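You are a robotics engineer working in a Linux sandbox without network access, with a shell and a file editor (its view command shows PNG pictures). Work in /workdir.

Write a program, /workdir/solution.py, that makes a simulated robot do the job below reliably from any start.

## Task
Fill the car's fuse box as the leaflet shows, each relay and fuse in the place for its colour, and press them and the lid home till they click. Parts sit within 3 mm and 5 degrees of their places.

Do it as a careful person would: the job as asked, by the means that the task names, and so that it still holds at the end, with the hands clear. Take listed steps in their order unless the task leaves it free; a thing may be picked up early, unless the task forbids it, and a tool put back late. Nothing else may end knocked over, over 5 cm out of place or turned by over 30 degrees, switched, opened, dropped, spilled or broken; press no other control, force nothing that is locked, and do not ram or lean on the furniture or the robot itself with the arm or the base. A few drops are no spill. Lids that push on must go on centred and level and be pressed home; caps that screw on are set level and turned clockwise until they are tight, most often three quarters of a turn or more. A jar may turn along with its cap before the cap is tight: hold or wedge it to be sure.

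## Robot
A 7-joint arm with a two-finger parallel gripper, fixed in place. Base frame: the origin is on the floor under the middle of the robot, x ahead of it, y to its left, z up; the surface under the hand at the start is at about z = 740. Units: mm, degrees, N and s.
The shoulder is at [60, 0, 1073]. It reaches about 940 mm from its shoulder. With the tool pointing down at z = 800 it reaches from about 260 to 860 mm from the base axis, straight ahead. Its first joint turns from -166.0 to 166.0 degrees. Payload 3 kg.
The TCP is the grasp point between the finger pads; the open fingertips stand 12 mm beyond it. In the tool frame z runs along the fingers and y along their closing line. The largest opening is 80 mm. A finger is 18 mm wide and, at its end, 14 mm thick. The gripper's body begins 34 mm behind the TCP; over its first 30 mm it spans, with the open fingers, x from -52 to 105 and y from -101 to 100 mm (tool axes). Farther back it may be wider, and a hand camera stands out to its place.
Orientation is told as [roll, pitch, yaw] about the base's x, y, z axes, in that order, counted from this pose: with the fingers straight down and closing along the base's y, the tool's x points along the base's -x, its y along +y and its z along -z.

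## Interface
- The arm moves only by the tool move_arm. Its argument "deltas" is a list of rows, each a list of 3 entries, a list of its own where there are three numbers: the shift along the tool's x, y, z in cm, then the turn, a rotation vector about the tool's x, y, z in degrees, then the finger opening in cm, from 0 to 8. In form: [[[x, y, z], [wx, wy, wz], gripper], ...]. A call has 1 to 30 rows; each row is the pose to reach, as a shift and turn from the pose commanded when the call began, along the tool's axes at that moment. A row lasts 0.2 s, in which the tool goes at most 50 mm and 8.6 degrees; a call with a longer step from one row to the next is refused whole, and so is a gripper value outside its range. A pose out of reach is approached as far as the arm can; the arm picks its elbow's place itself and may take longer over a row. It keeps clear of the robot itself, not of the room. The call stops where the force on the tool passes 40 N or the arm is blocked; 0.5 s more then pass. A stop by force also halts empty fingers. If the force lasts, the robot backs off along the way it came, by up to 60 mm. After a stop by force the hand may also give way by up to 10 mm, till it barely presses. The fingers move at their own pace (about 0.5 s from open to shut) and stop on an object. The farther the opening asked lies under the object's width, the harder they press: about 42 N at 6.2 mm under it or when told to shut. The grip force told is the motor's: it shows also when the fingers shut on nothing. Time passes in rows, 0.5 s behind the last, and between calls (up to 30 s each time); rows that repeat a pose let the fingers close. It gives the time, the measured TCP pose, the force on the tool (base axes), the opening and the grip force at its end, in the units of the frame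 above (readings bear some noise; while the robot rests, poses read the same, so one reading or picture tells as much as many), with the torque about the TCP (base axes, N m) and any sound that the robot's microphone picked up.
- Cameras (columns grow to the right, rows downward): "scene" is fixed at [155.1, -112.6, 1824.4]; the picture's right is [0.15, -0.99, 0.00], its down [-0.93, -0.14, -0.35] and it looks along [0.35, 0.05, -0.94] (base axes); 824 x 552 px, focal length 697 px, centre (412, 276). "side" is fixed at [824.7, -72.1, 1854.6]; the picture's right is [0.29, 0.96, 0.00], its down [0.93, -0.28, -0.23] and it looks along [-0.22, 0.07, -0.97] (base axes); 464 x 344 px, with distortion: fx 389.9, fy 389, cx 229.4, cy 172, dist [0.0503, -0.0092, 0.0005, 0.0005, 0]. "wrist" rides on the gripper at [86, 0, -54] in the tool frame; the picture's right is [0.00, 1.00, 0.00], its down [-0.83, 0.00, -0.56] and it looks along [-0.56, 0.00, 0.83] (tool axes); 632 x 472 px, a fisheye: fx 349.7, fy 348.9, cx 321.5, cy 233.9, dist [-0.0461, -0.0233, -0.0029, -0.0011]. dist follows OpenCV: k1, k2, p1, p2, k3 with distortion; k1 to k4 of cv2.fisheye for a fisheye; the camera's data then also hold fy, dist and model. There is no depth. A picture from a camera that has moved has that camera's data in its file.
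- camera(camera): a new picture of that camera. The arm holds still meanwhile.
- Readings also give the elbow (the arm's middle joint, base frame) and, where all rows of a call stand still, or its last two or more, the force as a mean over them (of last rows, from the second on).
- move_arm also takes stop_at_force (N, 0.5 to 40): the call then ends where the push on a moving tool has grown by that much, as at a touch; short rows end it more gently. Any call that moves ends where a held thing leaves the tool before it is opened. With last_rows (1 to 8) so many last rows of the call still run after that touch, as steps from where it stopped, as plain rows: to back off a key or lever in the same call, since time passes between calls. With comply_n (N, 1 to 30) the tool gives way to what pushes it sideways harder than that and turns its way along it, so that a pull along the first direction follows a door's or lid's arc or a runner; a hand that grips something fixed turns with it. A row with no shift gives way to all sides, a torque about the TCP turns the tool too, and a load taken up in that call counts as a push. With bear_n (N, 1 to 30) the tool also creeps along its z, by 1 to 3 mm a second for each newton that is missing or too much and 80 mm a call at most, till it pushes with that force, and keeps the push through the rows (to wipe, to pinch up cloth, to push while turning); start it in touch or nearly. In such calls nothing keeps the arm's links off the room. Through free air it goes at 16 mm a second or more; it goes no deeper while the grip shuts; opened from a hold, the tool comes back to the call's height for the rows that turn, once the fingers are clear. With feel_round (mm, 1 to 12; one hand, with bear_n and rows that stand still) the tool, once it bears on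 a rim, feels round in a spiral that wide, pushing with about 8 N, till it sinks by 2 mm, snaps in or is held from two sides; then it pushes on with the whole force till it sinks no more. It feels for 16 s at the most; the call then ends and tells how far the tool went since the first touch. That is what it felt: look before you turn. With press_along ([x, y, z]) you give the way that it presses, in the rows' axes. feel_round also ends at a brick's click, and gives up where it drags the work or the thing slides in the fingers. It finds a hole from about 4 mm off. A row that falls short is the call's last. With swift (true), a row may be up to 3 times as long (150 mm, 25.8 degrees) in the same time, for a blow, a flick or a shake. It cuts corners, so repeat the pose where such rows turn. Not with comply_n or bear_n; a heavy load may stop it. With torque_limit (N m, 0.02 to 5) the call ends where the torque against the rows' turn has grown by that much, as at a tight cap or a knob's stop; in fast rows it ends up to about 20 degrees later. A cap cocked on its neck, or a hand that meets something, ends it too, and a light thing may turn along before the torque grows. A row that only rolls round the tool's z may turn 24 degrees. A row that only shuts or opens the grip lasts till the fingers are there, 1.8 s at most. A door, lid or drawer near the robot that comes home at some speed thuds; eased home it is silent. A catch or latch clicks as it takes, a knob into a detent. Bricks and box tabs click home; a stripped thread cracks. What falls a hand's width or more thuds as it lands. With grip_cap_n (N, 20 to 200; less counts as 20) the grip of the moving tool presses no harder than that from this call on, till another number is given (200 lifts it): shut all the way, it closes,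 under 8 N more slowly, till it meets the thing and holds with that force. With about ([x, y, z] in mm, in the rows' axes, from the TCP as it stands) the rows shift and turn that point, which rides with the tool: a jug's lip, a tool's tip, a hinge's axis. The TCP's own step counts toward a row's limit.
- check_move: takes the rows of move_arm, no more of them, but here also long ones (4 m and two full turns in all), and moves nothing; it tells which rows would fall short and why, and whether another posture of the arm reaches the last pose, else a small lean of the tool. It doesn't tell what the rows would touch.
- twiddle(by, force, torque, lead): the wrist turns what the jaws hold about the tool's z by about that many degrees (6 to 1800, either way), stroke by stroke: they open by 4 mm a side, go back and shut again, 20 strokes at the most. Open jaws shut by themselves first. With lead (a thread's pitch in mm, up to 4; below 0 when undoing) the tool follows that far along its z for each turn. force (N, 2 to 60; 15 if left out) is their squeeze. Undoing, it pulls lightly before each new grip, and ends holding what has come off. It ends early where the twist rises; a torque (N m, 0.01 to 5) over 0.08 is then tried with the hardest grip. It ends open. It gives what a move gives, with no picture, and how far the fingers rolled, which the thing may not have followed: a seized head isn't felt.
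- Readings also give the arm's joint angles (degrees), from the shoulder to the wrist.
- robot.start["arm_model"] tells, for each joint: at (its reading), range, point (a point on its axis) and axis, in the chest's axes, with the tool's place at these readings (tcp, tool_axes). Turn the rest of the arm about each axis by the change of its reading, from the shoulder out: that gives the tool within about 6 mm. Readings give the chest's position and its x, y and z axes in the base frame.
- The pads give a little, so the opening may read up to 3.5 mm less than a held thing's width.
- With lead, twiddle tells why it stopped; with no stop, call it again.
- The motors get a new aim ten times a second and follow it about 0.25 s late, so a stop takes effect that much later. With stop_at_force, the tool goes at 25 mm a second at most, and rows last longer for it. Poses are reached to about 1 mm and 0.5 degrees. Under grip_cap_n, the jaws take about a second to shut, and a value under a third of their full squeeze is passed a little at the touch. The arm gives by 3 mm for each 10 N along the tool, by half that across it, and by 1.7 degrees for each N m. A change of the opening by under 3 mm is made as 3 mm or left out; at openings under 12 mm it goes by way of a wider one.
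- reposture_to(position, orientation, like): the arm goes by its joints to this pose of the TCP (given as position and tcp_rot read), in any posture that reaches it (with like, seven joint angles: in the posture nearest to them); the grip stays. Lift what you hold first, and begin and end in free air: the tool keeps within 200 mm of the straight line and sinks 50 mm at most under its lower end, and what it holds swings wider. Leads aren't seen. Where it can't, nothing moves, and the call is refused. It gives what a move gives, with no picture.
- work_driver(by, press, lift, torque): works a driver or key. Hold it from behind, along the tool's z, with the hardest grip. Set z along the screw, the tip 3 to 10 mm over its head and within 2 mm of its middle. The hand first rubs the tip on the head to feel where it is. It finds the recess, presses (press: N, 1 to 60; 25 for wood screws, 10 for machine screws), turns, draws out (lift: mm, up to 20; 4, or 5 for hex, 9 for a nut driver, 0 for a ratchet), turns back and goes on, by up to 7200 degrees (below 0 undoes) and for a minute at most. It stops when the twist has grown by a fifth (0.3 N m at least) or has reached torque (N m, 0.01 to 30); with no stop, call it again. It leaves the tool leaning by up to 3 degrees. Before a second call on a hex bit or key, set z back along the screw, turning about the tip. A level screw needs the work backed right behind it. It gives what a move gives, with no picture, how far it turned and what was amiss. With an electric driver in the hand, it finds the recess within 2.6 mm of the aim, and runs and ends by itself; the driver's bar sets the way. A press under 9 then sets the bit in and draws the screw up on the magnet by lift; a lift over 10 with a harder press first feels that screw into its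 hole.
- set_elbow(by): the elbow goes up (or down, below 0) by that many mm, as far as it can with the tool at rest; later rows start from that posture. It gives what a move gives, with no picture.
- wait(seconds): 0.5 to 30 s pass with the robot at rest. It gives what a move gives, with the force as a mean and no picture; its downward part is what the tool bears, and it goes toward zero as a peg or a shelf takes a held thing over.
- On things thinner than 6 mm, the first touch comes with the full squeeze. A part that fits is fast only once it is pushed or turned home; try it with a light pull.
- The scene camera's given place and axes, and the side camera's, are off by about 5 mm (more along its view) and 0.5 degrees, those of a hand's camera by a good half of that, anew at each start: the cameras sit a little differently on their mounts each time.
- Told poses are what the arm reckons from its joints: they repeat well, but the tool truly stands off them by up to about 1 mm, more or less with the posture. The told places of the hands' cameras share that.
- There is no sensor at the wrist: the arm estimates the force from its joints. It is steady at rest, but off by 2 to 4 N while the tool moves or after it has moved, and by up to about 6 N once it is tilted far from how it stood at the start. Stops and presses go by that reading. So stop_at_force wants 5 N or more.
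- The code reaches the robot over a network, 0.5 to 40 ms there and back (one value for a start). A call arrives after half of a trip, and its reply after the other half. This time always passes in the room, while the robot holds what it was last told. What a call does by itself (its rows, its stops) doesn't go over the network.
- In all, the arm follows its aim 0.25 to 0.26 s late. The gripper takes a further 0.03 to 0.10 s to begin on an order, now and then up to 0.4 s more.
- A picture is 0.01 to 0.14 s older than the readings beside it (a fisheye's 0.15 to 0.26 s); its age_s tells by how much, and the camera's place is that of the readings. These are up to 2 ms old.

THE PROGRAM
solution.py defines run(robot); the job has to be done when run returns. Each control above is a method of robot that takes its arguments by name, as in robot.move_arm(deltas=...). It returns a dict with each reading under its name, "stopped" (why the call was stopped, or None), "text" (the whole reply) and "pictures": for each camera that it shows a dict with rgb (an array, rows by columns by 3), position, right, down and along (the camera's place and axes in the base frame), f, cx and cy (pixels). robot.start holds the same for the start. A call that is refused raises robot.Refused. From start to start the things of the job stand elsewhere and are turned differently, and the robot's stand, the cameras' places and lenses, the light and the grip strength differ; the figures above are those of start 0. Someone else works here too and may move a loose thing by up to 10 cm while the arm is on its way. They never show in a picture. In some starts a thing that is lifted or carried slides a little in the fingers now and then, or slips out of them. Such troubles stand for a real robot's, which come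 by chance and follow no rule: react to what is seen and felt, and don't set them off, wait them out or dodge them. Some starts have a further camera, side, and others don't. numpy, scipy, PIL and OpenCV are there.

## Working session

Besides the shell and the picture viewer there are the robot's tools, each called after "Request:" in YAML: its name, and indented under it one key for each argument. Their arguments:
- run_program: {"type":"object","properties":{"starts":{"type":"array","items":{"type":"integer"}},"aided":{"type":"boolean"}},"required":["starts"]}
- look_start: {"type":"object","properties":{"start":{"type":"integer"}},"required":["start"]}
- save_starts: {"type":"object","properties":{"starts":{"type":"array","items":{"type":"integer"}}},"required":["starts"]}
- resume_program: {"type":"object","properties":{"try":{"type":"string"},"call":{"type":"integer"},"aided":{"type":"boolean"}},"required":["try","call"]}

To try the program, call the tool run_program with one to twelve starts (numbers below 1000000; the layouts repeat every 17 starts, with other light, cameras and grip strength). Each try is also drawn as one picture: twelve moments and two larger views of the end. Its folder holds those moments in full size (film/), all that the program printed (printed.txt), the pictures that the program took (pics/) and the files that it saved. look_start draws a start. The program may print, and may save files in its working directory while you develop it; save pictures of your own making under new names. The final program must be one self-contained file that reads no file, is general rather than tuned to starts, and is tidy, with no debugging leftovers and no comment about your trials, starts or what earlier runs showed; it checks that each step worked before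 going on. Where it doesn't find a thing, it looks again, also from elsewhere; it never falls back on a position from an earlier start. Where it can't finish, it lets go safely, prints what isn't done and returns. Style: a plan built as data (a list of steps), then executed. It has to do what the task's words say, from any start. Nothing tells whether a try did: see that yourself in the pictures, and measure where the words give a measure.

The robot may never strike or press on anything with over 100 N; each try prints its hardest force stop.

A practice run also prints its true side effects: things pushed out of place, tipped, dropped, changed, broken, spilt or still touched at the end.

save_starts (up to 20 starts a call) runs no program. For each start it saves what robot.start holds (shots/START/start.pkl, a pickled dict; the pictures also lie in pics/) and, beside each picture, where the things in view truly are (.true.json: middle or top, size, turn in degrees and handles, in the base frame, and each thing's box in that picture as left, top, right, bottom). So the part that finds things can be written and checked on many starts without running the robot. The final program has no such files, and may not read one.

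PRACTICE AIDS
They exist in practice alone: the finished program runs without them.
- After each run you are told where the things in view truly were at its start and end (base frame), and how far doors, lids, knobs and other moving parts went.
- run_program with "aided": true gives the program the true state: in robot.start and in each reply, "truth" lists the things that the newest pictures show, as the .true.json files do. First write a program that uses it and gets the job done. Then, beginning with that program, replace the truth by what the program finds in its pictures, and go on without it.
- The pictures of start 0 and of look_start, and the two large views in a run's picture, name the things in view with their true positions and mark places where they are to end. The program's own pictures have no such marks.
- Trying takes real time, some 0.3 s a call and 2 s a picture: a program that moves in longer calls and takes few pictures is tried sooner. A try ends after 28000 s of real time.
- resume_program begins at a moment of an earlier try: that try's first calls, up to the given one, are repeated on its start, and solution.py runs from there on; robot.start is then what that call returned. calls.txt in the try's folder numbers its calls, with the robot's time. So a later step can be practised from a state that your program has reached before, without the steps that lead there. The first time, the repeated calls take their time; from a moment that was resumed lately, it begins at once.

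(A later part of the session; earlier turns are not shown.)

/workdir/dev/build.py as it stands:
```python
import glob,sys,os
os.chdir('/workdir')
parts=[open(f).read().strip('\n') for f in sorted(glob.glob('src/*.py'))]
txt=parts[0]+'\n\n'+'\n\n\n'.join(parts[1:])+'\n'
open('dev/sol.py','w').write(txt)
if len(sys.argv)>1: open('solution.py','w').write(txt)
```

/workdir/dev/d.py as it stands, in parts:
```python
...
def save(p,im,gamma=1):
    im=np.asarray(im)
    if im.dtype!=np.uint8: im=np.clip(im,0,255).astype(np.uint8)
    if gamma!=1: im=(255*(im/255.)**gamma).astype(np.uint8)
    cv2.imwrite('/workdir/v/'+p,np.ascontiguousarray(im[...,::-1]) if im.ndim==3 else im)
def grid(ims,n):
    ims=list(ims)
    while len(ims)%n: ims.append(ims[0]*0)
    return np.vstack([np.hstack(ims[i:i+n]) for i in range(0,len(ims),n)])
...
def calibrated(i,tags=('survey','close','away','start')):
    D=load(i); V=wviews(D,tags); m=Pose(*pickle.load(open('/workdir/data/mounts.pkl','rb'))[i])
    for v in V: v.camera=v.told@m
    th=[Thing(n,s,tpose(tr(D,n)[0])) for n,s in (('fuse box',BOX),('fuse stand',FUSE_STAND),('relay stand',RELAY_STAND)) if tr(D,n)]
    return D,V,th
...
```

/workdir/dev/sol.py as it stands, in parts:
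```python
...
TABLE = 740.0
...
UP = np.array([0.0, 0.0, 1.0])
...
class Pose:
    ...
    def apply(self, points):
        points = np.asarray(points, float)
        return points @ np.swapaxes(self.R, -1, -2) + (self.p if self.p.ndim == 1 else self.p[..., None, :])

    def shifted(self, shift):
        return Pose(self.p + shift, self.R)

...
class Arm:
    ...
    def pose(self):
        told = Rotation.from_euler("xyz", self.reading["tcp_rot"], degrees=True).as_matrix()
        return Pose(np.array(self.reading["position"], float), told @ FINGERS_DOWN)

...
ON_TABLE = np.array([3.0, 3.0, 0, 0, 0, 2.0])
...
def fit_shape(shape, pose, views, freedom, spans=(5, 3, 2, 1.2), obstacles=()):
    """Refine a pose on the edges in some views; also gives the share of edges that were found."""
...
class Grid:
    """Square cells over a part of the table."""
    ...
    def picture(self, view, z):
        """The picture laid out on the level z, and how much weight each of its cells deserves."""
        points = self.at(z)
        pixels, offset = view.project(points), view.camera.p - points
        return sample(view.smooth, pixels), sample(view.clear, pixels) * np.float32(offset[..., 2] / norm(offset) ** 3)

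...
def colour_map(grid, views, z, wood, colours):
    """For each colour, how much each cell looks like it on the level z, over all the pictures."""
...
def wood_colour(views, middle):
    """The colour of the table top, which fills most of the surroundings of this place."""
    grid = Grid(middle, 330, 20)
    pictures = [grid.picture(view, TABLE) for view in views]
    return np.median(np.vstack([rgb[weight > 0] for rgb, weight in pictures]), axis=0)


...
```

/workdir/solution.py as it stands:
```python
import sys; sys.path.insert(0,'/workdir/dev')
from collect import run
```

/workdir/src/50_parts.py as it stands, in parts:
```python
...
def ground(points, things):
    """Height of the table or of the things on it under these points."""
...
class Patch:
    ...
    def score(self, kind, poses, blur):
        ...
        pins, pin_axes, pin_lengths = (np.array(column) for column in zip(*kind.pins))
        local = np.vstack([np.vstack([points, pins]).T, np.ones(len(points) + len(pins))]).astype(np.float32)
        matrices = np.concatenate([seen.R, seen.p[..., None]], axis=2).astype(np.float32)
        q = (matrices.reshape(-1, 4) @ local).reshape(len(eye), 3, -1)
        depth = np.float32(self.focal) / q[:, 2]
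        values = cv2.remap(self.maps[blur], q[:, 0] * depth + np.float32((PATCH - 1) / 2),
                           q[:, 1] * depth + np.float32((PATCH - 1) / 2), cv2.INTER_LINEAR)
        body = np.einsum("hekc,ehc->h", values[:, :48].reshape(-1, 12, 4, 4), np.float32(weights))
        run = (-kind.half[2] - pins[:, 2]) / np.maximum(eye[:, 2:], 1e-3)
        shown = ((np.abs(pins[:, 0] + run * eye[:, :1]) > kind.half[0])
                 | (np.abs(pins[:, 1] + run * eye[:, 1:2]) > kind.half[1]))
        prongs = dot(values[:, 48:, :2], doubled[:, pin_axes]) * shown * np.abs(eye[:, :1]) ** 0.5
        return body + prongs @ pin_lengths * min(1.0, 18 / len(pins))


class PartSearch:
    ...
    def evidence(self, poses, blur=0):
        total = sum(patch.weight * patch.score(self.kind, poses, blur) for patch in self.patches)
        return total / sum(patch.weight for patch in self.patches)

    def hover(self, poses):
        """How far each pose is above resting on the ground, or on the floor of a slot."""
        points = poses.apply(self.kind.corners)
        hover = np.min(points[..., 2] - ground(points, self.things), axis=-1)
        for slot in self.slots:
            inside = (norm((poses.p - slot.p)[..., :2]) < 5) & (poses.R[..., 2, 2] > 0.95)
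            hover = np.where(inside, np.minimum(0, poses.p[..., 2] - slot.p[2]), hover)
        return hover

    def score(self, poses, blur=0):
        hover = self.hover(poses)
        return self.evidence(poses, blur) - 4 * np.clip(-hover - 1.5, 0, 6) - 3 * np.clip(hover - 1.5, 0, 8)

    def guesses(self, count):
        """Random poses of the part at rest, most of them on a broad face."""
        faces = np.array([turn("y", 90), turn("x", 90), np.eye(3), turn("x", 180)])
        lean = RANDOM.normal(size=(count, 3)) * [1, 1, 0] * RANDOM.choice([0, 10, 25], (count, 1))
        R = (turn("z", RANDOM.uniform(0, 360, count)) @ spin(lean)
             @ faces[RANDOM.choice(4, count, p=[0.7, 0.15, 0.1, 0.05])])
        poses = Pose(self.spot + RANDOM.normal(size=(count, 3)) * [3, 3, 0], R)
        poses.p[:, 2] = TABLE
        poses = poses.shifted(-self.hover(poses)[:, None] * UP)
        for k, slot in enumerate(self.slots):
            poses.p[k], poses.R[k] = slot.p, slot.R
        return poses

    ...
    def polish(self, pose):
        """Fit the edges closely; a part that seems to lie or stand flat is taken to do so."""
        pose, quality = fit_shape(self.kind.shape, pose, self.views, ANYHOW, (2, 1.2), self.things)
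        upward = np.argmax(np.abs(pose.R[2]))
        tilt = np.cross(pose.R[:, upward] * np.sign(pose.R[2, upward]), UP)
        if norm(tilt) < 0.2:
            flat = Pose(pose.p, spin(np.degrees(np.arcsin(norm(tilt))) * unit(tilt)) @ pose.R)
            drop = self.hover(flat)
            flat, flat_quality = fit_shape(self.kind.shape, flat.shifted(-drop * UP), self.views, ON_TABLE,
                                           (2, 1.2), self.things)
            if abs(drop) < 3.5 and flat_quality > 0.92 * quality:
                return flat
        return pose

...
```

View /workdir/v/a.png

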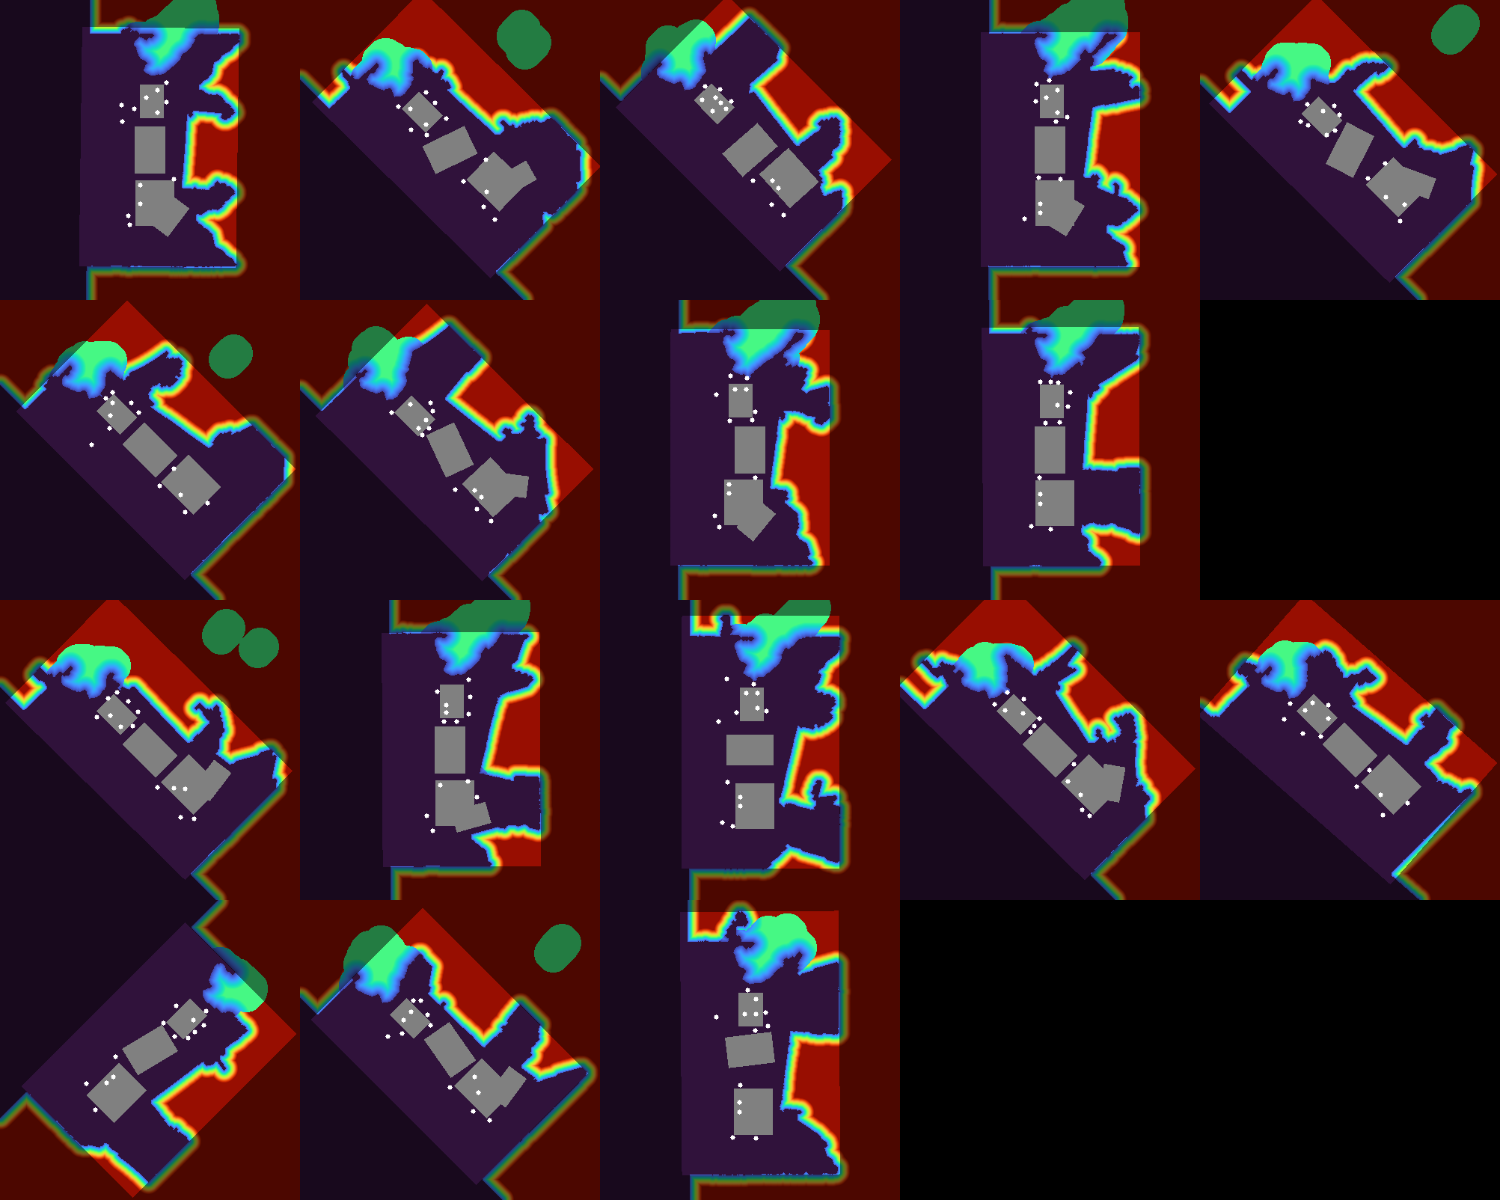

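```bash
cd /workdir && python3 - <<'E'
s=open('src/50_parts.py').read()
a=s.index('    def hover(self'); b=s.index('    def guesses')
s=s[:a]+'''    def hover(self, poses):
        """How far each pose is above resting on the ground; upright pins may be down in a slot."""
        points = poses.apply(self.kind.corners)
        below = ground(points, self.things)
        hover = np.min(points[..., 2] - below, axis=-1)
        plugged = (poses.R[..., 2, 2] > 0.95) & (below.max(axis=-1) > TABLE + 20) & (hover < 0)
        return np.where(plugged, np.minimum(0, hover + 18), hover)

    def score(self, poses, blur=0):
        hover = self.hover(poses)
        return (self.evidence(poses, blur) - 4 * np.clip(-hover - 1.5, 0, 6) - 3 * np.clip(hover - 1.5, 0, 8)
                - 10 * (poses.R[:, 2, 2] < -0.9))

'''+s[b:]
s=s.replace("run = (-kind.half[2] - pins[:, 2]) / np.maximum(eye[:, 2:], 1e-3)","run = (-kind.half[2] - pins[:, 2]) / np.where(np.abs(eye[:, 2:]) < 1e-3, 1e-3, eye[:, 2:])")
s=s.replace('''            drop = self.hover(flat)
            flat, flat_quality = fit_shape(self.kind.shape, flat.shifted(-drop * UP), self.views, ON_TABLE,
                                           (2, 1.2), self.things)
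''','''            drop = self.hover(flat)
            freedom = ON_TABLE + [0, 0, 2 * (flat.R[2, 2] > 0.9), 0, 0, 0]
            flat, flat_quality = fit_shape(self.kind.shape, flat.shifted(-drop * UP), self.views, freedom,
                                           (2, 1.2), self.things)
''')
open('src/50_parts.py','w').write(s)
E
python3 dev/build.py; cd dev; cat > t11.py <<'E'
from d import *
ims=[]
for i in (1,4,6,8,11,15,16,5):
    D,V,th=calibrated(i,('survey','start','away')); box=th[0].pose.p; wood=wood_colour(V,box)
    g=Grid(th[2].pose.p,225,1.5); m=colour_map(g,V,751.,wood,['black','white'])
    P=[g.picture(v,751.) for v in V]; rgb=np.array([p[0] for p in P]); w=np.sqrt([p[1] for p in P])
    mean=(rgb*w[...,None]).sum(0)/(w.sum(0)[...,None]+1e-12)
    ims+=[mean*1.3,255*np.dstack([m['black'],m['black'],m['white']])]
save('a.png',grid(ims,6))
E
python3 t11.py
```

```text
(no output)
```

View /workdir/v/a.png

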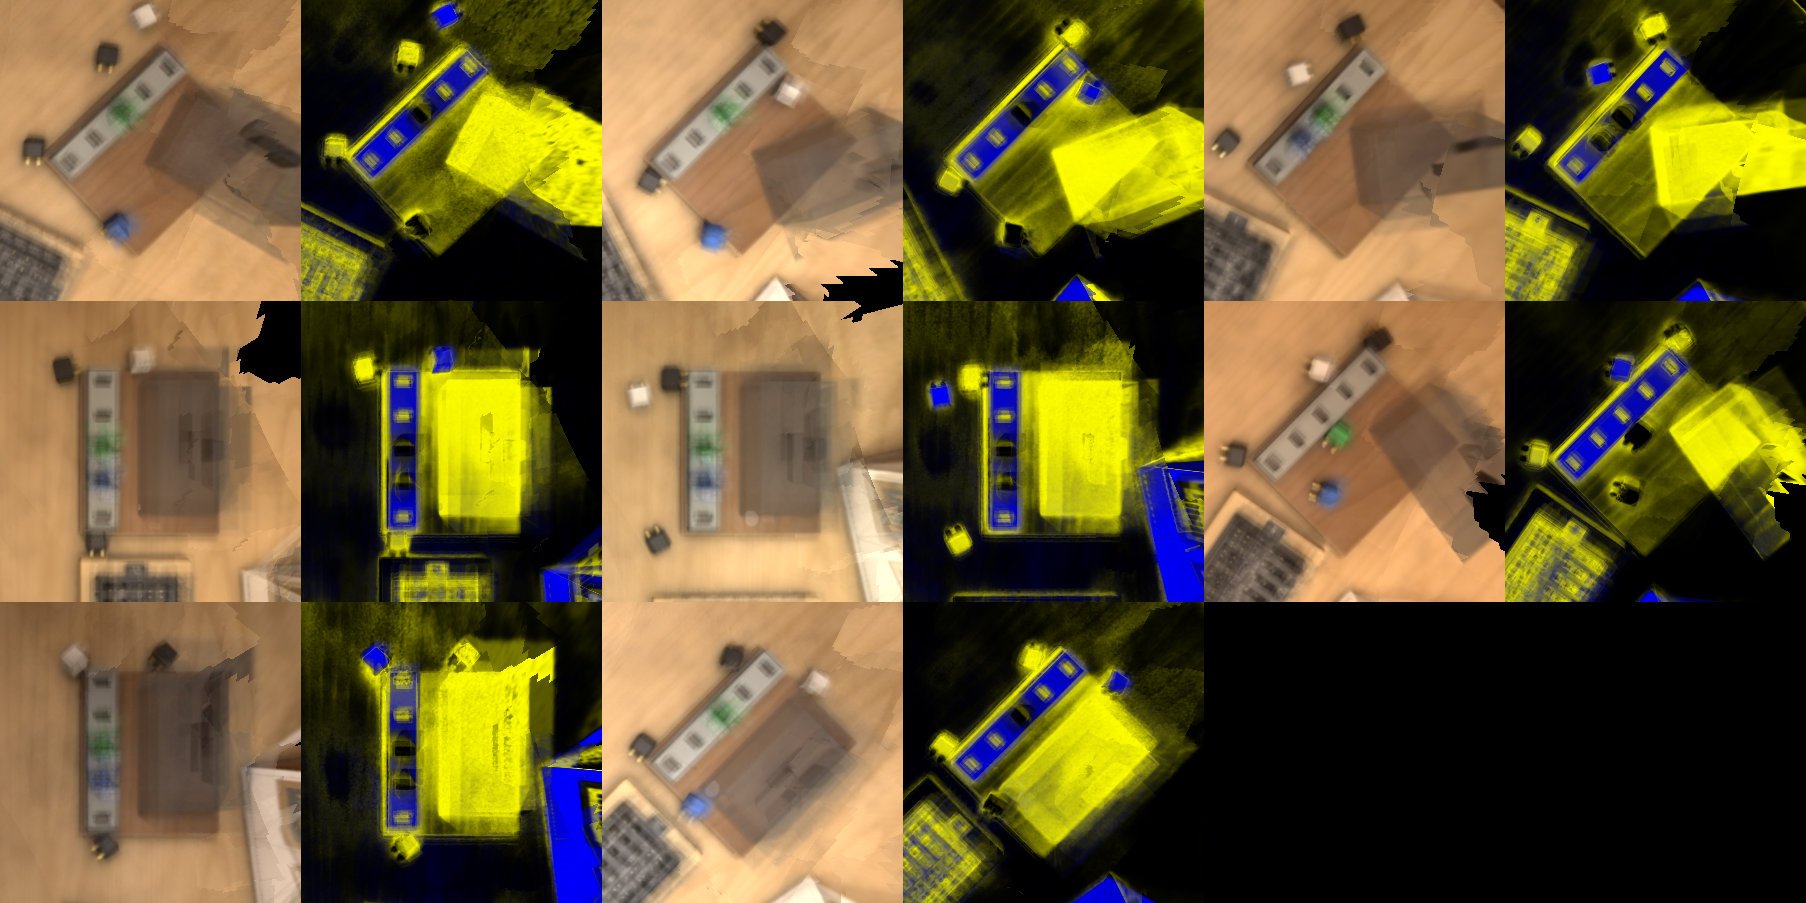

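```bash
cd /workdir; ls; wc -l src/*.py; cat src/00_head.py src/10_geometry.py src/20_arm.py src/30_camera.py
```

```text
data
dev
pics
runs
shots
solution.py
src
start0
v
    8 src/00_head.py
  125 src/10_geometry.py
  116 src/20_arm.py
   79 src/30_camera.py
  140 src/40_fit.py
   96 src/45_things.py
  176 src/50_parts.py
  170 src/55_survey.py
  910 total
"""Fill a car's fuse box as its leaflet shows and close it with the lid."""
from dataclasses import dataclass, field, replace
from itertools import combinations, product

import cv2
import numpy as np
from scipy import fft, ndimage
from scipy.spatial.transform import Rotation
# ---------------------------------------------------------------- geometry

TABLE = 740.0
SHOULDER = np.array([60.0, 0.0, 1073.0])
UP = np.array([0.0, 0.0, 1.0])
FINGERS_DOWN = np.diag([-1.0, 1.0, -1.0])


def turn(axis, degrees):
    """Rotation matrix (or a stack of them) about a base axis: 'x', 'y' or 'z'."""
    angle = np.radians(degrees)
    i, j, k = {"x": (1, 2, 0), "y": (2, 0, 1), "z": (0, 1, 2)}[axis]
    matrix = np.zeros(np.shape(angle) + (3, 3))
    matrix[..., i, i] = matrix[..., j, j] = np.cos(angle)
    matrix[..., j, i] = np.sin(angle)
    matrix[..., i, j] = -np.sin(angle)
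    matrix[..., k, k] = 1.0
    return matrix


def spin(vector):
    """Rotation matrix of a rotation vector in degrees."""
    return Rotation.from_rotvec(vector, degrees=True).as_matrix()


def turn_between(first, second):
    """Rotation vector in degrees from one orientation to another, in the axes of the first."""
    return Rotation.from_matrix(first.T @ second).as_rotvec(degrees=True)


def norm(vector):
    return np.linalg.norm(vector, axis=-1)


def unit(vector):
    return vector / np.maximum(norm(vector), 1e-9)[..., None]


def dot(a, b):
    return np.sum(a * b, axis=-1)


def heading(vector):
    return np.degrees(np.arctan2(vector[..., 1], vector[..., 0]))


def level(degrees):
    """The level unit vector with this heading."""
    return turn("z", degrees)[..., 0]


def wrap(degrees, middle=0.0):
    return (degrees - middle + 180.0) % 360.0 - 180.0 + middle


def azimuth(point):
    return heading(point - SHOULDER)


def reach(point):
    return norm((point - SHOULDER)[..., :2])


@dataclass(frozen=True)
class Pose:
    """A place and an orientation; both may be stacks."""
    p: np.ndarray
    R: np.ndarray

    def __matmul__(self, other):
        return Pose(self.p + (self.R @ other.p[..., None])[..., 0], self.R @ other.R)

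    def __getitem__(self, index):
        return Pose(self.p[index], self.R[index])

    def inverse(self):
        back = np.swapaxes(self.R, -1, -2)
        return Pose(-(back @ self.p[..., None])[..., 0], back)

    def apply(self, points):
        points = np.asarray(points, float)
        return points @ np.swapaxes(self.R, -1, -2) + (self.p if self.p.ndim == 1 else self.p[..., None, :])

    def shifted(self, shift):
        return Pose(self.p + shift, self.R)

    def backed(self, distance):
        return Pose(self.p - distance * self.R[..., 2], self.R)

    @property
    def yaw(self):
        return heading(self.R[..., 0])


def flat_pose(x, y, yaw, z=TABLE):
    return Pose(np.array([x, y, z], float), turn("z", yaw))


def hand_turn(yaw, pitch=0.0, roll=0.0):
    """Tool orientation; a positive pitch lifts the camera's side of the hand."""
    return turn("z", yaw) @ turn("x", roll) @ turn("y", pitch) @ FINGERS_DOWN


def hand_angles(R):
    """Yaw, pitch and roll that hand_turn makes this orientation of."""
    yaw, roll, pitch = Rotation.from_matrix(R @ FINGERS_DOWN).as_euler("ZXY", degrees=True).T
    return yaw, pitch, roll


def corners(low, high):
    return np.array(list(product(*zip(low, high))), float)


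def entry(origins, rays, low, high):
    """How far along each ray it enters an upright block; infinite where it misses."""
    inverse = 1 / np.where(np.abs(rays) < 1e-9, 1e-9, rays)
    first, second = (low - origins) * inverse, (high - origins) * inverse
    near, far = np.minimum(first, second).max(axis=-1), np.maximum(first, second).min(axis=-1)
    return np.where((near < far) & (far > 0), near, np.inf)


def block(size, x=0.0, y=0.0, z=0.0):
    """Low and high corner of a block whose underside has its middle at x, y, z."""
    half = np.array([size[0] / 2, size[1] / 2, 0.0])
    return np.array([x, y, z]) - half, np.array([x, y, z + size[2]]) + half
# ---------------------------------------------------------------- the arm

UPPER_ARM, FOREARM, ELBOW_OFFSET, WRIST_OFFSET, HAND_LENGTH = 316.0, 384.0, 82.5, 88.0, 207.4


class Setback(Exception):
    """A step went otherwise than planned; it may be tried again after a new look."""


def posture(pose):
    """Elbow-up posture for tool poses: wrist place, spare stretch, wrist bend and last joint."""
    upper, fore = np.hypot(UPPER_ARM, ELBOW_OFFSET), np.hypot(FOREARM, ELBOW_OFFSET)
    along = pose.R[..., 2]
    flange = pose.p - HAND_LENGTH * along
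    forearm = level(azimuth(flange))
    for _ in range(6):
        offset = unit(forearm - dot(forearm, along)[..., None] * along)
        wrist = flange - WRIST_OFFSET * offset
        span = norm(wrist - SHOULDER)
        cosine = np.clip((span ** 2 + fore ** 2 - upper ** 2) / (2 * span * fore), -1, 1)
        slope = (np.arcsin((wrist[..., 2] - SHOULDER[2]) / span) - np.arccos(cosine)
                 - np.arctan2(ELBOW_OFFSET, FOREARM))
        forearm = np.cos(slope)[..., None] * level(azimuth(wrist)) + np.sin(slope)[..., None] * UP
    bend = np.degrees(np.arccos(np.clip(dot(forearm, along), -1, 1)))
    last = np.degrees(np.arctan2(dot(offset, pose.R[..., 1]), -dot(offset, pose.R[..., 0])))
    return wrist, upper + fore - span, bend, wrap(last, -45.0)


def reachable(pose, spare=6.0):
    _, slack, bend, last = posture(pose)
    return (slack > spare) & (slack < 470) & (bend > 12) & (bend < 165) & (last > -200) & (last < 110)


class Arm:
    """Moves the tool and keeps track of the pose that was commanded."""

    def __init__(self, robot):
        self.robot = robot
        self.reading = robot.start
        self.aim = self.pose
        self.opening = 80.0
        self.sounds = []

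    @property
    def pose(self):
        told = Rotation.from_euler("xyz", self.reading["tcp_rot"], degrees=True).as_matrix()
        return Pose(np.array(self.reading["position"], float), told @ FINGERS_DOWN)

    @property
    def force(self):
        return np.array(self.reading["wrist_force"], float)

    @property
    def width(self):
        return float(self.reading["grip_width"])

    def _rows(self, poses):
        return [[(self.aim.R.T @ (pose.p - self.aim.p) / 10).tolist(),
                 turn_between(self.aim.R, pose.R).tolist(), self.opening / 10] for pose in poses]

    def follow(self, poses, **options):
        """Run through the poses, one to a row; False if the robot stopped on the way."""
        while poses:
            count = 1
            while (count < min(30, len(poses))
                   and norm(turn_between(self.aim.R, poses[count].R)) < 165):
                count += 1
            batch, poses = poses[:count], poses[count:]
            self.reading = self.robot.move_arm(deltas=self._rows(batch), **options)
            if self.reading.get("heard"):
                self.sounds.append(str(self.reading["heard"]))
            if self.reading["stopped"] or any(key.startswith("out of reach") for key in self.reading):
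                self.aim = self.pose
                return False
            self.aim = batch[-1]
        return True

    def line(self, goal, step=30.0, **options):
        """Go straight to the goal."""
        start, rotation = self.aim, turn_between(self.aim.R, goal.R)
        count = int(max(1, np.ceil(norm(goal.p - start.p) / step), np.ceil(norm(rotation) / 7.5)))
        return self.follow([Pose(start.p + (goal.p - start.p) * k, start.R @ spin(rotation * k))
                            for k in np.arange(1, count + 1) / count], **options)

    def settle(self, goal, tolerance=0.25):
        """Bring the measured pose onto the goal, which the arm alone misses by a millimetre."""
        for _ in range(5):
            miss, askew = goal.p - self.pose.p, turn_between(self.pose.R, goal.R)
            if norm(miss[:2]) < tolerance and abs(miss[2]) < 2 * tolerance and norm(askew) < 0.5:
                break
            if not self.line(Pose(self.aim.p + 0.8 * miss, self.aim.R @ spin(0.7 * askew))):
                return False
        return True

    def grip(self, opening):
        self.opening = float(np.clip(opening, 0, 80))
        self.follow([self.aim] * 3)

    @staticmethod
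    def arc(start, goal):
        """Poses of a sweep round the robot that stays within the last joint's range."""
        def coordinates(pose):
            yaw, pitch, roll = hand_angles(pose.R)
            bearing = azimuth(pose.p)
            return np.array([reach(pose.p), bearing, pose.p[2], wrap(yaw, bearing + 45), pitch, roll])

        first, last = coordinates(start), coordinates(goal)
        change = last - first
        length = norm(np.array([change[0], np.radians(change[1]) * max(first[0], last[0]), change[2]]))
        count = int(max(1, np.ceil(length / 36), np.ceil((norm(change[3:]) + abs(change[5]) / 2) / 7.5)))
        r, bearing, z, yaw, pitch, roll = (first + np.outer(np.arange(1, count + 1) / count, change)).T
        places = SHOULDER + r[:, None] * level(bearing)
        places[:, 2] = z
        path = Pose(places, hand_turn(yaw, pitch, roll))
        path = path.shifted(-1.1 * np.maximum(0, 4 - posture(path)[1])[:, None] * level(bearing))
        return [path[k] for k in range(count)]
# ---------------------------------------------------------------- pictures

CAMERA_ON_HAND = np.array([86.0, 0.0, -54.0])


def hand_blocks(opening):
    """The fingers and the gripper's body as blocks in the tool frame."""
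    fingers = [block((width, thickness, length), y=side * (opening / 2 + inset + thickness / 2), z=z)
               for side in (-1, 1)
               for width, thickness, length, inset, z in ((18, 14, 17, 0, -5), (20, 20, 13, 0, -18),
                                                          (21, 25, 16, 1.5, -34))]
    return fingers + [block((64, 202, 70), z=-104)]


class View:
    """A picture with its camera model."""

    def __init__(self, picture, hand=None, opening=80.0):
        self.rgb = np.ascontiguousarray(picture["rgb"])
        self.told = Pose(np.array(picture["position"], float),
                         np.array([picture["right"], picture["down"], picture["along"]], float).T)
        self.camera = self.told
        self.focal = np.array([picture["f"], picture.get("fy", picture["f"])])
        self.centre = np.array([picture["cx"], picture["cy"]])
        self.fisheye = picture["dist"] if picture.get("model") == "fisheye" else None
        self.hand = hand
        self.opening = opening
        self.smooth = cv2.GaussianBlur(self.rgb.astype(np.float32), (0, 0), 0.7)
        self.clear = self._clear_pixels()

    def _clear_pixels(self):
        """Pixels that show the room rather than the hand or the rim of the lens."""
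        height, width = self.rgb.shape[:2]
        clear = np.ones((height // 4, width // 4), np.uint8)
        if self.hand is not None:
            rays = self.ray(np.dstack(np.meshgrid(np.arange(width // 4), np.arange(height // 4))) * 4 + 1.5)
            clear[rays @ self.camera.R[:, 2] < 0.56] = 0
            eye = self.hand.inverse().apply(self.camera.p)
            for low, high in hand_blocks(self.opening):
                clear[np.isfinite(entry(eye, rays @ self.hand.R, low - 3, high + 3))] = 0
        clear[[0, -1]] = clear[:, [0, -1]] = 0
        return cv2.resize(clear, (width, height), interpolation=cv2.INTER_NEAREST)

    def project(self, points, camera=None):
        camera = camera or self.camera
        q = (points - camera.p) @ camera.R
        radius = np.hypot(q[..., 0], q[..., 1]) + 1e-9
        if self.fisheye is None:
            scale = 1 / np.maximum(q[..., 2], 1e-3)
        else:
            angle = np.minimum(np.arctan2(radius, q[..., 2]), 1.35)
            k, square = self.fisheye, angle * angle
            scale = angle * (1 + square * (k[0] + square * (k[1] + square * (k[2] + square * k[3])))) / radius
        return q[..., :2] * scale[..., None] * self.focal + self.centre

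    def ray(self, pixels):
        """Unit directions in the base frame that these pixels look along."""
        q = (np.asarray(pixels, float) - self.centre) / self.focal
        radius = norm(q) + 1e-9
        if self.fisheye is None:
            angle = np.arctan(radius)
        else:
            angles = np.linspace(0, 1.35, 400)
            angle = np.interp(radius, angles * np.polyval(np.append(self.fisheye[::-1], 1), angles ** 2), angles)
        across = q * (np.sin(angle) / radius)[..., None]
        return np.concatenate([across, np.cos(angle)[..., None]], axis=-1) @ self.camera.R.T

    def on_level(self, pixels, z):
        ray = self.ray(pixels)
        return self.camera.p + ray * ((z - self.camera.p[2]) / np.minimum(ray[..., 2], -1e-3))[..., None]


def sample(image, pixels):
    """Values of an image at fractional pixels of any shape; zero outside it."""
    flat = pixels.reshape(-1, 2).astype(np.float32)
    width = min(len(flat), 4096)
    padded = np.resize(flat, (-(-len(flat) // width), width, 2))
    values = cv2.remap(image, padded, None, cv2.INTER_LINEAR)
    return values.reshape((-1,) + image.shape[2:])[:len(flat)].reshape(pixels.shape[:-1] + image.shape[2:])
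```

```bash
cd /workdir; cat src/40_fit.py src/45_things.py
```

```text
# ---------------------------------------------------------------- fitting shapes to edges

class Shape:
    """A rigid thing as blocks and flat markings, with points along its edges."""

    def __init__(self, blocks, marks=(), step=4.0, opaque=None, holes=()):
        self.blocks = blocks
        self.holes = np.array(holes, float).reshape(-1, 3)
        self.opaque = blocks if opaque is None else opaque
        edges = []
        for owner, (low, high) in enumerate(list(blocks) + list(marks)):
            flat = high[2] == low[2]
            for axis in range(2 if flat else 3):
                a, b = [k for k in range(3) if k != axis]
                for side_a, side_b in product((-1, 1), (1,) if flat else (-1, 1)):
                    length = high[axis] - low[axis]
                    count = int(round((length - 2) / step)) if length > 3.5 else 0
                    for along in (np.arange(count) + 0.5) / max(count, 1) * (length - 2) + 1:
                        point = np.empty(3)
                        point[axis] = low[axis] + along
                        point[a], point[b] = (high if side_a > 0 else low)[a], (high if side_b > 0 else low)[b]
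                        faces = np.eye(3)[[a, b]] * [[side_a], [side_b]]
                        edges.append((point, np.eye(3)[axis], faces[[1, 1]] if flat else faces, owner))
        self.points, self.tangents, self.faces, self.owner = (np.array(column) for column in zip(*edges))

    def visible(self, eye):
        """Which edge points an eye at this place in the shape's own frame sees."""
        rays = eye - self.points
        facing = np.einsum("nfk,nk->nf", self.faces, unit(rays))
        seen = facing.max(axis=1) > 0.05
        for low, high in self.opaque:
            seen &= ~np.isfinite(entry(self.points, rays, low + 0.2, high - 0.2))
        return seen


def find_edges(view, pixels, normals, span):
    """Offset along each normal to the best edge within span pixels, and how clear that edge is."""
    offsets = np.arange(-span - 1, span + 1.01, 0.5)
    sideways = normals[:, ::-1] * [1, -1]
    spots = (pixels[:, None, None] + offsets[:, None, None] * normals[:, None, None]
             + np.array([-1.5, 0, 1.5])[:, None] * sideways[:, None, None])
    profile = sample(view.smooth, spots).mean(axis=2)
    slope = norm(profile[:, 2:] - profile[:, :-2])
    contrast = slope / (norm(profile[:, 1:-1]) + 60)
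    before, middle, after, offsets = slope[:, :-2], slope[:, 1:-1], slope[:, 2:], offsets[2:-2]
    clarity = (1 - np.exp(-contrast[:, 1:-1] / 0.04)) * ((middle >= before) & (middle > after))
    best = np.argmax(clarity * np.exp(-0.5 * (offsets / (0.7 * span)) ** 2), axis=1)
    pick = np.arange(len(pixels)), best
    shift = (after - before)[pick] / (4 * np.maximum((2 * middle - before - after)[pick], 1e-3))
    return offsets[best] + np.clip(shift, -0.25, 0.25), clarity[pick]


@dataclass
class Match:
    """Edge points of a shape paired with the edges found for them in one picture."""
    view: View
    index: np.ndarray
    points: np.ndarray
    targets: np.ndarray
    normals: np.ndarray
    clarity: np.ndarray
    scale: np.ndarray

    def misses(self, pose, camera=None):
        return dot(self.view.project(pose.apply(self.points), camera) - self.targets, self.normals)


def match_edges(shape, pose, view, span, obstacles=()):
    """Pair the visible edge points with edges of the picture up to span millimetres away."""
    index = np.flatnonzero(shape.visible(pose.inverse().apply(view.camera.p)))
    points = pose.apply(shape.points[index])
    pixels = view.project(points)
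    along = view.project(points + shape.tangents[index] @ pose.R.T) - pixels
    scale = view.focal[0] / norm(points - view.camera.p)
    keep = (sample(view.clear, pixels) > 0) & (norm(along) > 0.35 * scale) if len(index) else index
    for thing in obstacles:
        keep &= ~thing.hides(points, view.camera.p)
    if np.sum(keep) < 4:
        return None
    index, pixels, scale, normals = index[keep], pixels[keep], scale[keep], unit(along[keep][:, ::-1] * [1, -1])
    offsets, clarity = find_edges(view, pixels, normals, np.ceil(max(2.0, span * np.median(scale))))
    return Match(view, index, shape.points[index], pixels + offsets[:, None] * normals, normals, clarity, scale)


def nudged(pose, change):
    return Pose(pose.p + change[:3], spin(change[3:6]) @ pose.R)


def solve(misses, weights, freedom, softness, rounds=4):
    """Robust least squares for a change whose entries are expected to be of the size of freedom."""
    free = np.flatnonzero(freedom)
    change, base = np.zeros(len(freedom)), misses(np.zeros(len(freedom)))
    jacobian = np.stack([(misses(0.05 * np.eye(len(freedom))[k]) - base) / 0.05 for k in free], axis=1)
    for _ in range(rounds):
        rest = base + jacobian @ change[free]
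        weighted = jacobian.T * (weights / (1 + (rest / softness) ** 2) ** 2)
        change[free] = -np.linalg.solve(weighted @ jacobian + np.diag(freedom[free] ** -2.0), weighted @ base)
    return change


ON_TABLE = np.array([3.0, 3.0, 0, 0, 0, 2.0])
ANYHOW = np.array([2.0, 2.0, 2.0, 5.0, 5.0, 5.0])


def fit_shape(shape, pose, views, freedom, spans=(5, 3, 2, 1.2), obstacles=()):
    """Refine a pose on the edges in some views; also gives the share of edges that were found."""
    quality = 0.0
    for span in spans:
        matches = [m for m in (match_edges(shape, pose, view, span, obstacles) for view in views) if m]
        if not matches:
            return pose, 0.0
        clarity = np.concatenate([m.clarity for m in matches])
        softness = np.concatenate([np.maximum(0.9, 0.7 * span * m.scale) for m in matches])
        pose = nudged(pose, solve(lambda c: np.concatenate([m.misses(nudged(pose, c)) for m in matches]),
                                  clarity, freedom, softness))
        rest = np.concatenate([m.misses(pose) / np.maximum(0.7, 0.5 * m.scale) for m in matches])
        quality = np.sum(clarity * np.exp(-0.5 * rest ** 2)) / (len(rest) + 10)
    return pose, quality


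def fit_mount(things, views, mount, spans=(7, 5, 3.5, 2.5, 1.8, 1.2)):
    """How the hand camera sits off its told place, from things that stand on the table."""
    freedom = np.concatenate([[1, 1, 1, 0.2, 0.2, 0.2]] + [ON_TABLE] * len(things))
    for span in spans:
        matches = [(k, m) for k, thing in enumerate(things) for view in views
                   if (m := match_edges(thing.shape, thing.pose, view, span))]

        def misses(change):
            trial = nudged(mount, change)
            poses = [nudged(thing.pose, change[6 * k + 6:]) for k, thing in enumerate(things)]
            return np.concatenate([m.misses(poses[k], m.view.told @ trial) for k, m in matches])

        best = solve(misses, np.concatenate([m.clarity for _, m in matches]), freedom,
                     np.concatenate([np.maximum(0.9, 0.7 * span * m.scale) for _, m in matches]))
        mount = nudged(mount, best)
        for k, thing in enumerate(things):
            thing.pose = nudged(thing.pose, best[6 * k + 6:])
        for view in views:
            view.camera = view.told @ mount
    return mount
# ---------------------------------------------------------------- the things of the job

BOX_TOP = TABLE + 50
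RELAY_POCKETS = [(34.0 * k, 32.0) for k in np.arange(5) - 2]
FUSE_POCKETS = [(21.0 * k, -24.0) for k in np.arange(8) - 3.5]
RELAY_SLOTS = [(50.0 * k, -75.0) for k in range(-2, 3)]
FUSE_SLOTS = list(product((-60.0, -20.0, 20.0, 60.0), (-30.0, 30.0)))

BOX = Shape([block((185, 110, 20), z=30), block((197, 122, 13), z=17), block((250, 165, 17))],
            [block((21.6, 29.6, 0), x, y, 50) for x, y in RELAY_POCKETS]
            + [block((10.5, 30.5, 0), x, y, 50) for x, y in FUSE_POCKETS], step=5,
            holes=[(x, y, 34) for x, y in RELAY_POCKETS] + [(x, y, 32.3) for x, y in FUSE_POCKETS])
FUSE_STAND = Shape([block((170, 120, 15), z=8), block((180, 130, 8))], step=5,
                   holes=[(x, y, 10.3) for x, y in FUSE_SLOTS])
RELAY_STAND = Shape([block((236, 44, 13), y=-75, z=8), block((245, 210, 8))],
                    [block((10.8, 22.4, 0), x, y, 21) for x, y in RELAY_SLOTS], step=5,
                    holes=[(x, y, 10) for x, y in RELAY_SLOTS])
LID_HEIGHT = 47.5
HANDLE = block((59.5, 13.7, 17), z=LID_HEIGHT)
LID = Shape([HANDLE, block((191, 117, LID_HEIGHT))], opaque=[HANDLE])


@dataclass(eq=False)
class Thing:
    name: str
    shape: Shape
    pose: Pose

    def hides(self, points, eye):
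        back = self.pose.inverse()
        points, hidden = back.apply(points), False
        for low, high in self.shape.opaque:
            hidden |= entry(points, back.apply(eye) - points, low + 0.7, high - 0.7) < 1
        return hidden


class Kind:
    """A fuse or a relay. Its frame lies in the body's middle: x across, y along, z toward the head."""

    def __init__(self, name, body, pins, pin_size, seat):
        self.name = name
        self.half = np.array(body) / 2
        self.tip = self.half[2] + pin_size[2]
        self.seat = seat + self.tip
        pin_blocks = [block(pin_size, x, y, -self.tip) for x, y in pins]
        self.look = self.half - [0.35, 0.18, 0.18]
        self.shape = Shape([(-self.look, self.look)] + pin_blocks, step=2.2, opaque=[(-self.look, self.look)])
        self.prongs = np.min([low for low, _ in pin_blocks], 0), np.max([high for _, high in pin_blocks], 0)
        self.corners = np.vstack([corners(-self.half, self.half), corners(*self.prongs)])
        self.pins = [((x, y + side * pin_size[1] / 2, -self.half[2] - pin_size[2] * share), 2, pin_size[2] / 3)
                     for x, y in pins for side in (-1, 1) for share in (0.25, 0.5, 0.75)]
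        self.pins += [((x, y, -self.tip), 1, pin_size[1]) for x, y in pins]


FUSE = Kind("fuse", (8.9, 29, 21.7), [(0, -8.2), (0, 8.2)], (0.4, 8.2, 12.7), seat=772.3)
RELAY = Kind("relay", (20, 28, 26), list(product((-3.8, 3.8), (-7.9, 7.9))), (0.4, 5, 11), seat=774)


@dataclass(eq=False)
class Part:
    kind: Kind
    colour: str
    pose: Pose = None
    score: float = 0.0

    @property
    def name(self):
        return f"{self.colour} {self.kind.name}"


# Each colour as a stretch in the plane of log(red / green) and log(blue / green), both taken
# relative to the table's wood, with the range of its log brightness.
COLOURS = {
    "blue": ((-0.27, 0.57), (-0.8, 0.9), 0.13, (-1.3, 1.0)),
    "green": ((-0.42, -0.03), (-1.05, -0.5), 0.16, (-1.8, 1.0)),
    "yellow": ((0.03, -0.55), (0.1, -1.7), 0.13, (-1.5, 1.0)),
    "orange": ((0.4, -0.4), (0.58, -1.5), 0.11, (-1.0, 1.0)),
    "red": ((0.6, 0.1), (1.4, -0.05), 0.18, (-1.5, 1.0)),
    "white": ((-0.1, 0.24), (-0.02, 0.16), 0.07, (0.0, 1.0)),
    "black": ((-0.12, 0.26), (0.1, -0.02), 0.1, (-3.0, -0.5)),
}


def tones(rgb, wood):
    """Chroma and log brightness of colours, relative to the wood of the table."""
    logs = np.log(rgb / wood + 0.03).astype(np.float32)
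    return logs[..., [0, 2]] - logs[..., 1:2], logs.mean(axis=-1)


def likeness(tone, colour):
    """From 0 to 1: how much these tones look like the colour."""
    (chroma, brightness), (start, end, width, (darkest, brightest)) = tone, COLOURS[colour]
    stretch, offset = np.subtract(end, start, dtype=np.float32), chroma - np.float32(start)
    rest = offset - np.clip(offset @ stretch / (stretch @ stretch), 0, 1)[..., None] * stretch
    excess = np.maximum(0, np.maximum(darkest - brightness, brightness - brightest))
    return np.exp(-0.5 * (dot(rest, rest) / width ** 2 + (excess / 0.15) ** 2))
```

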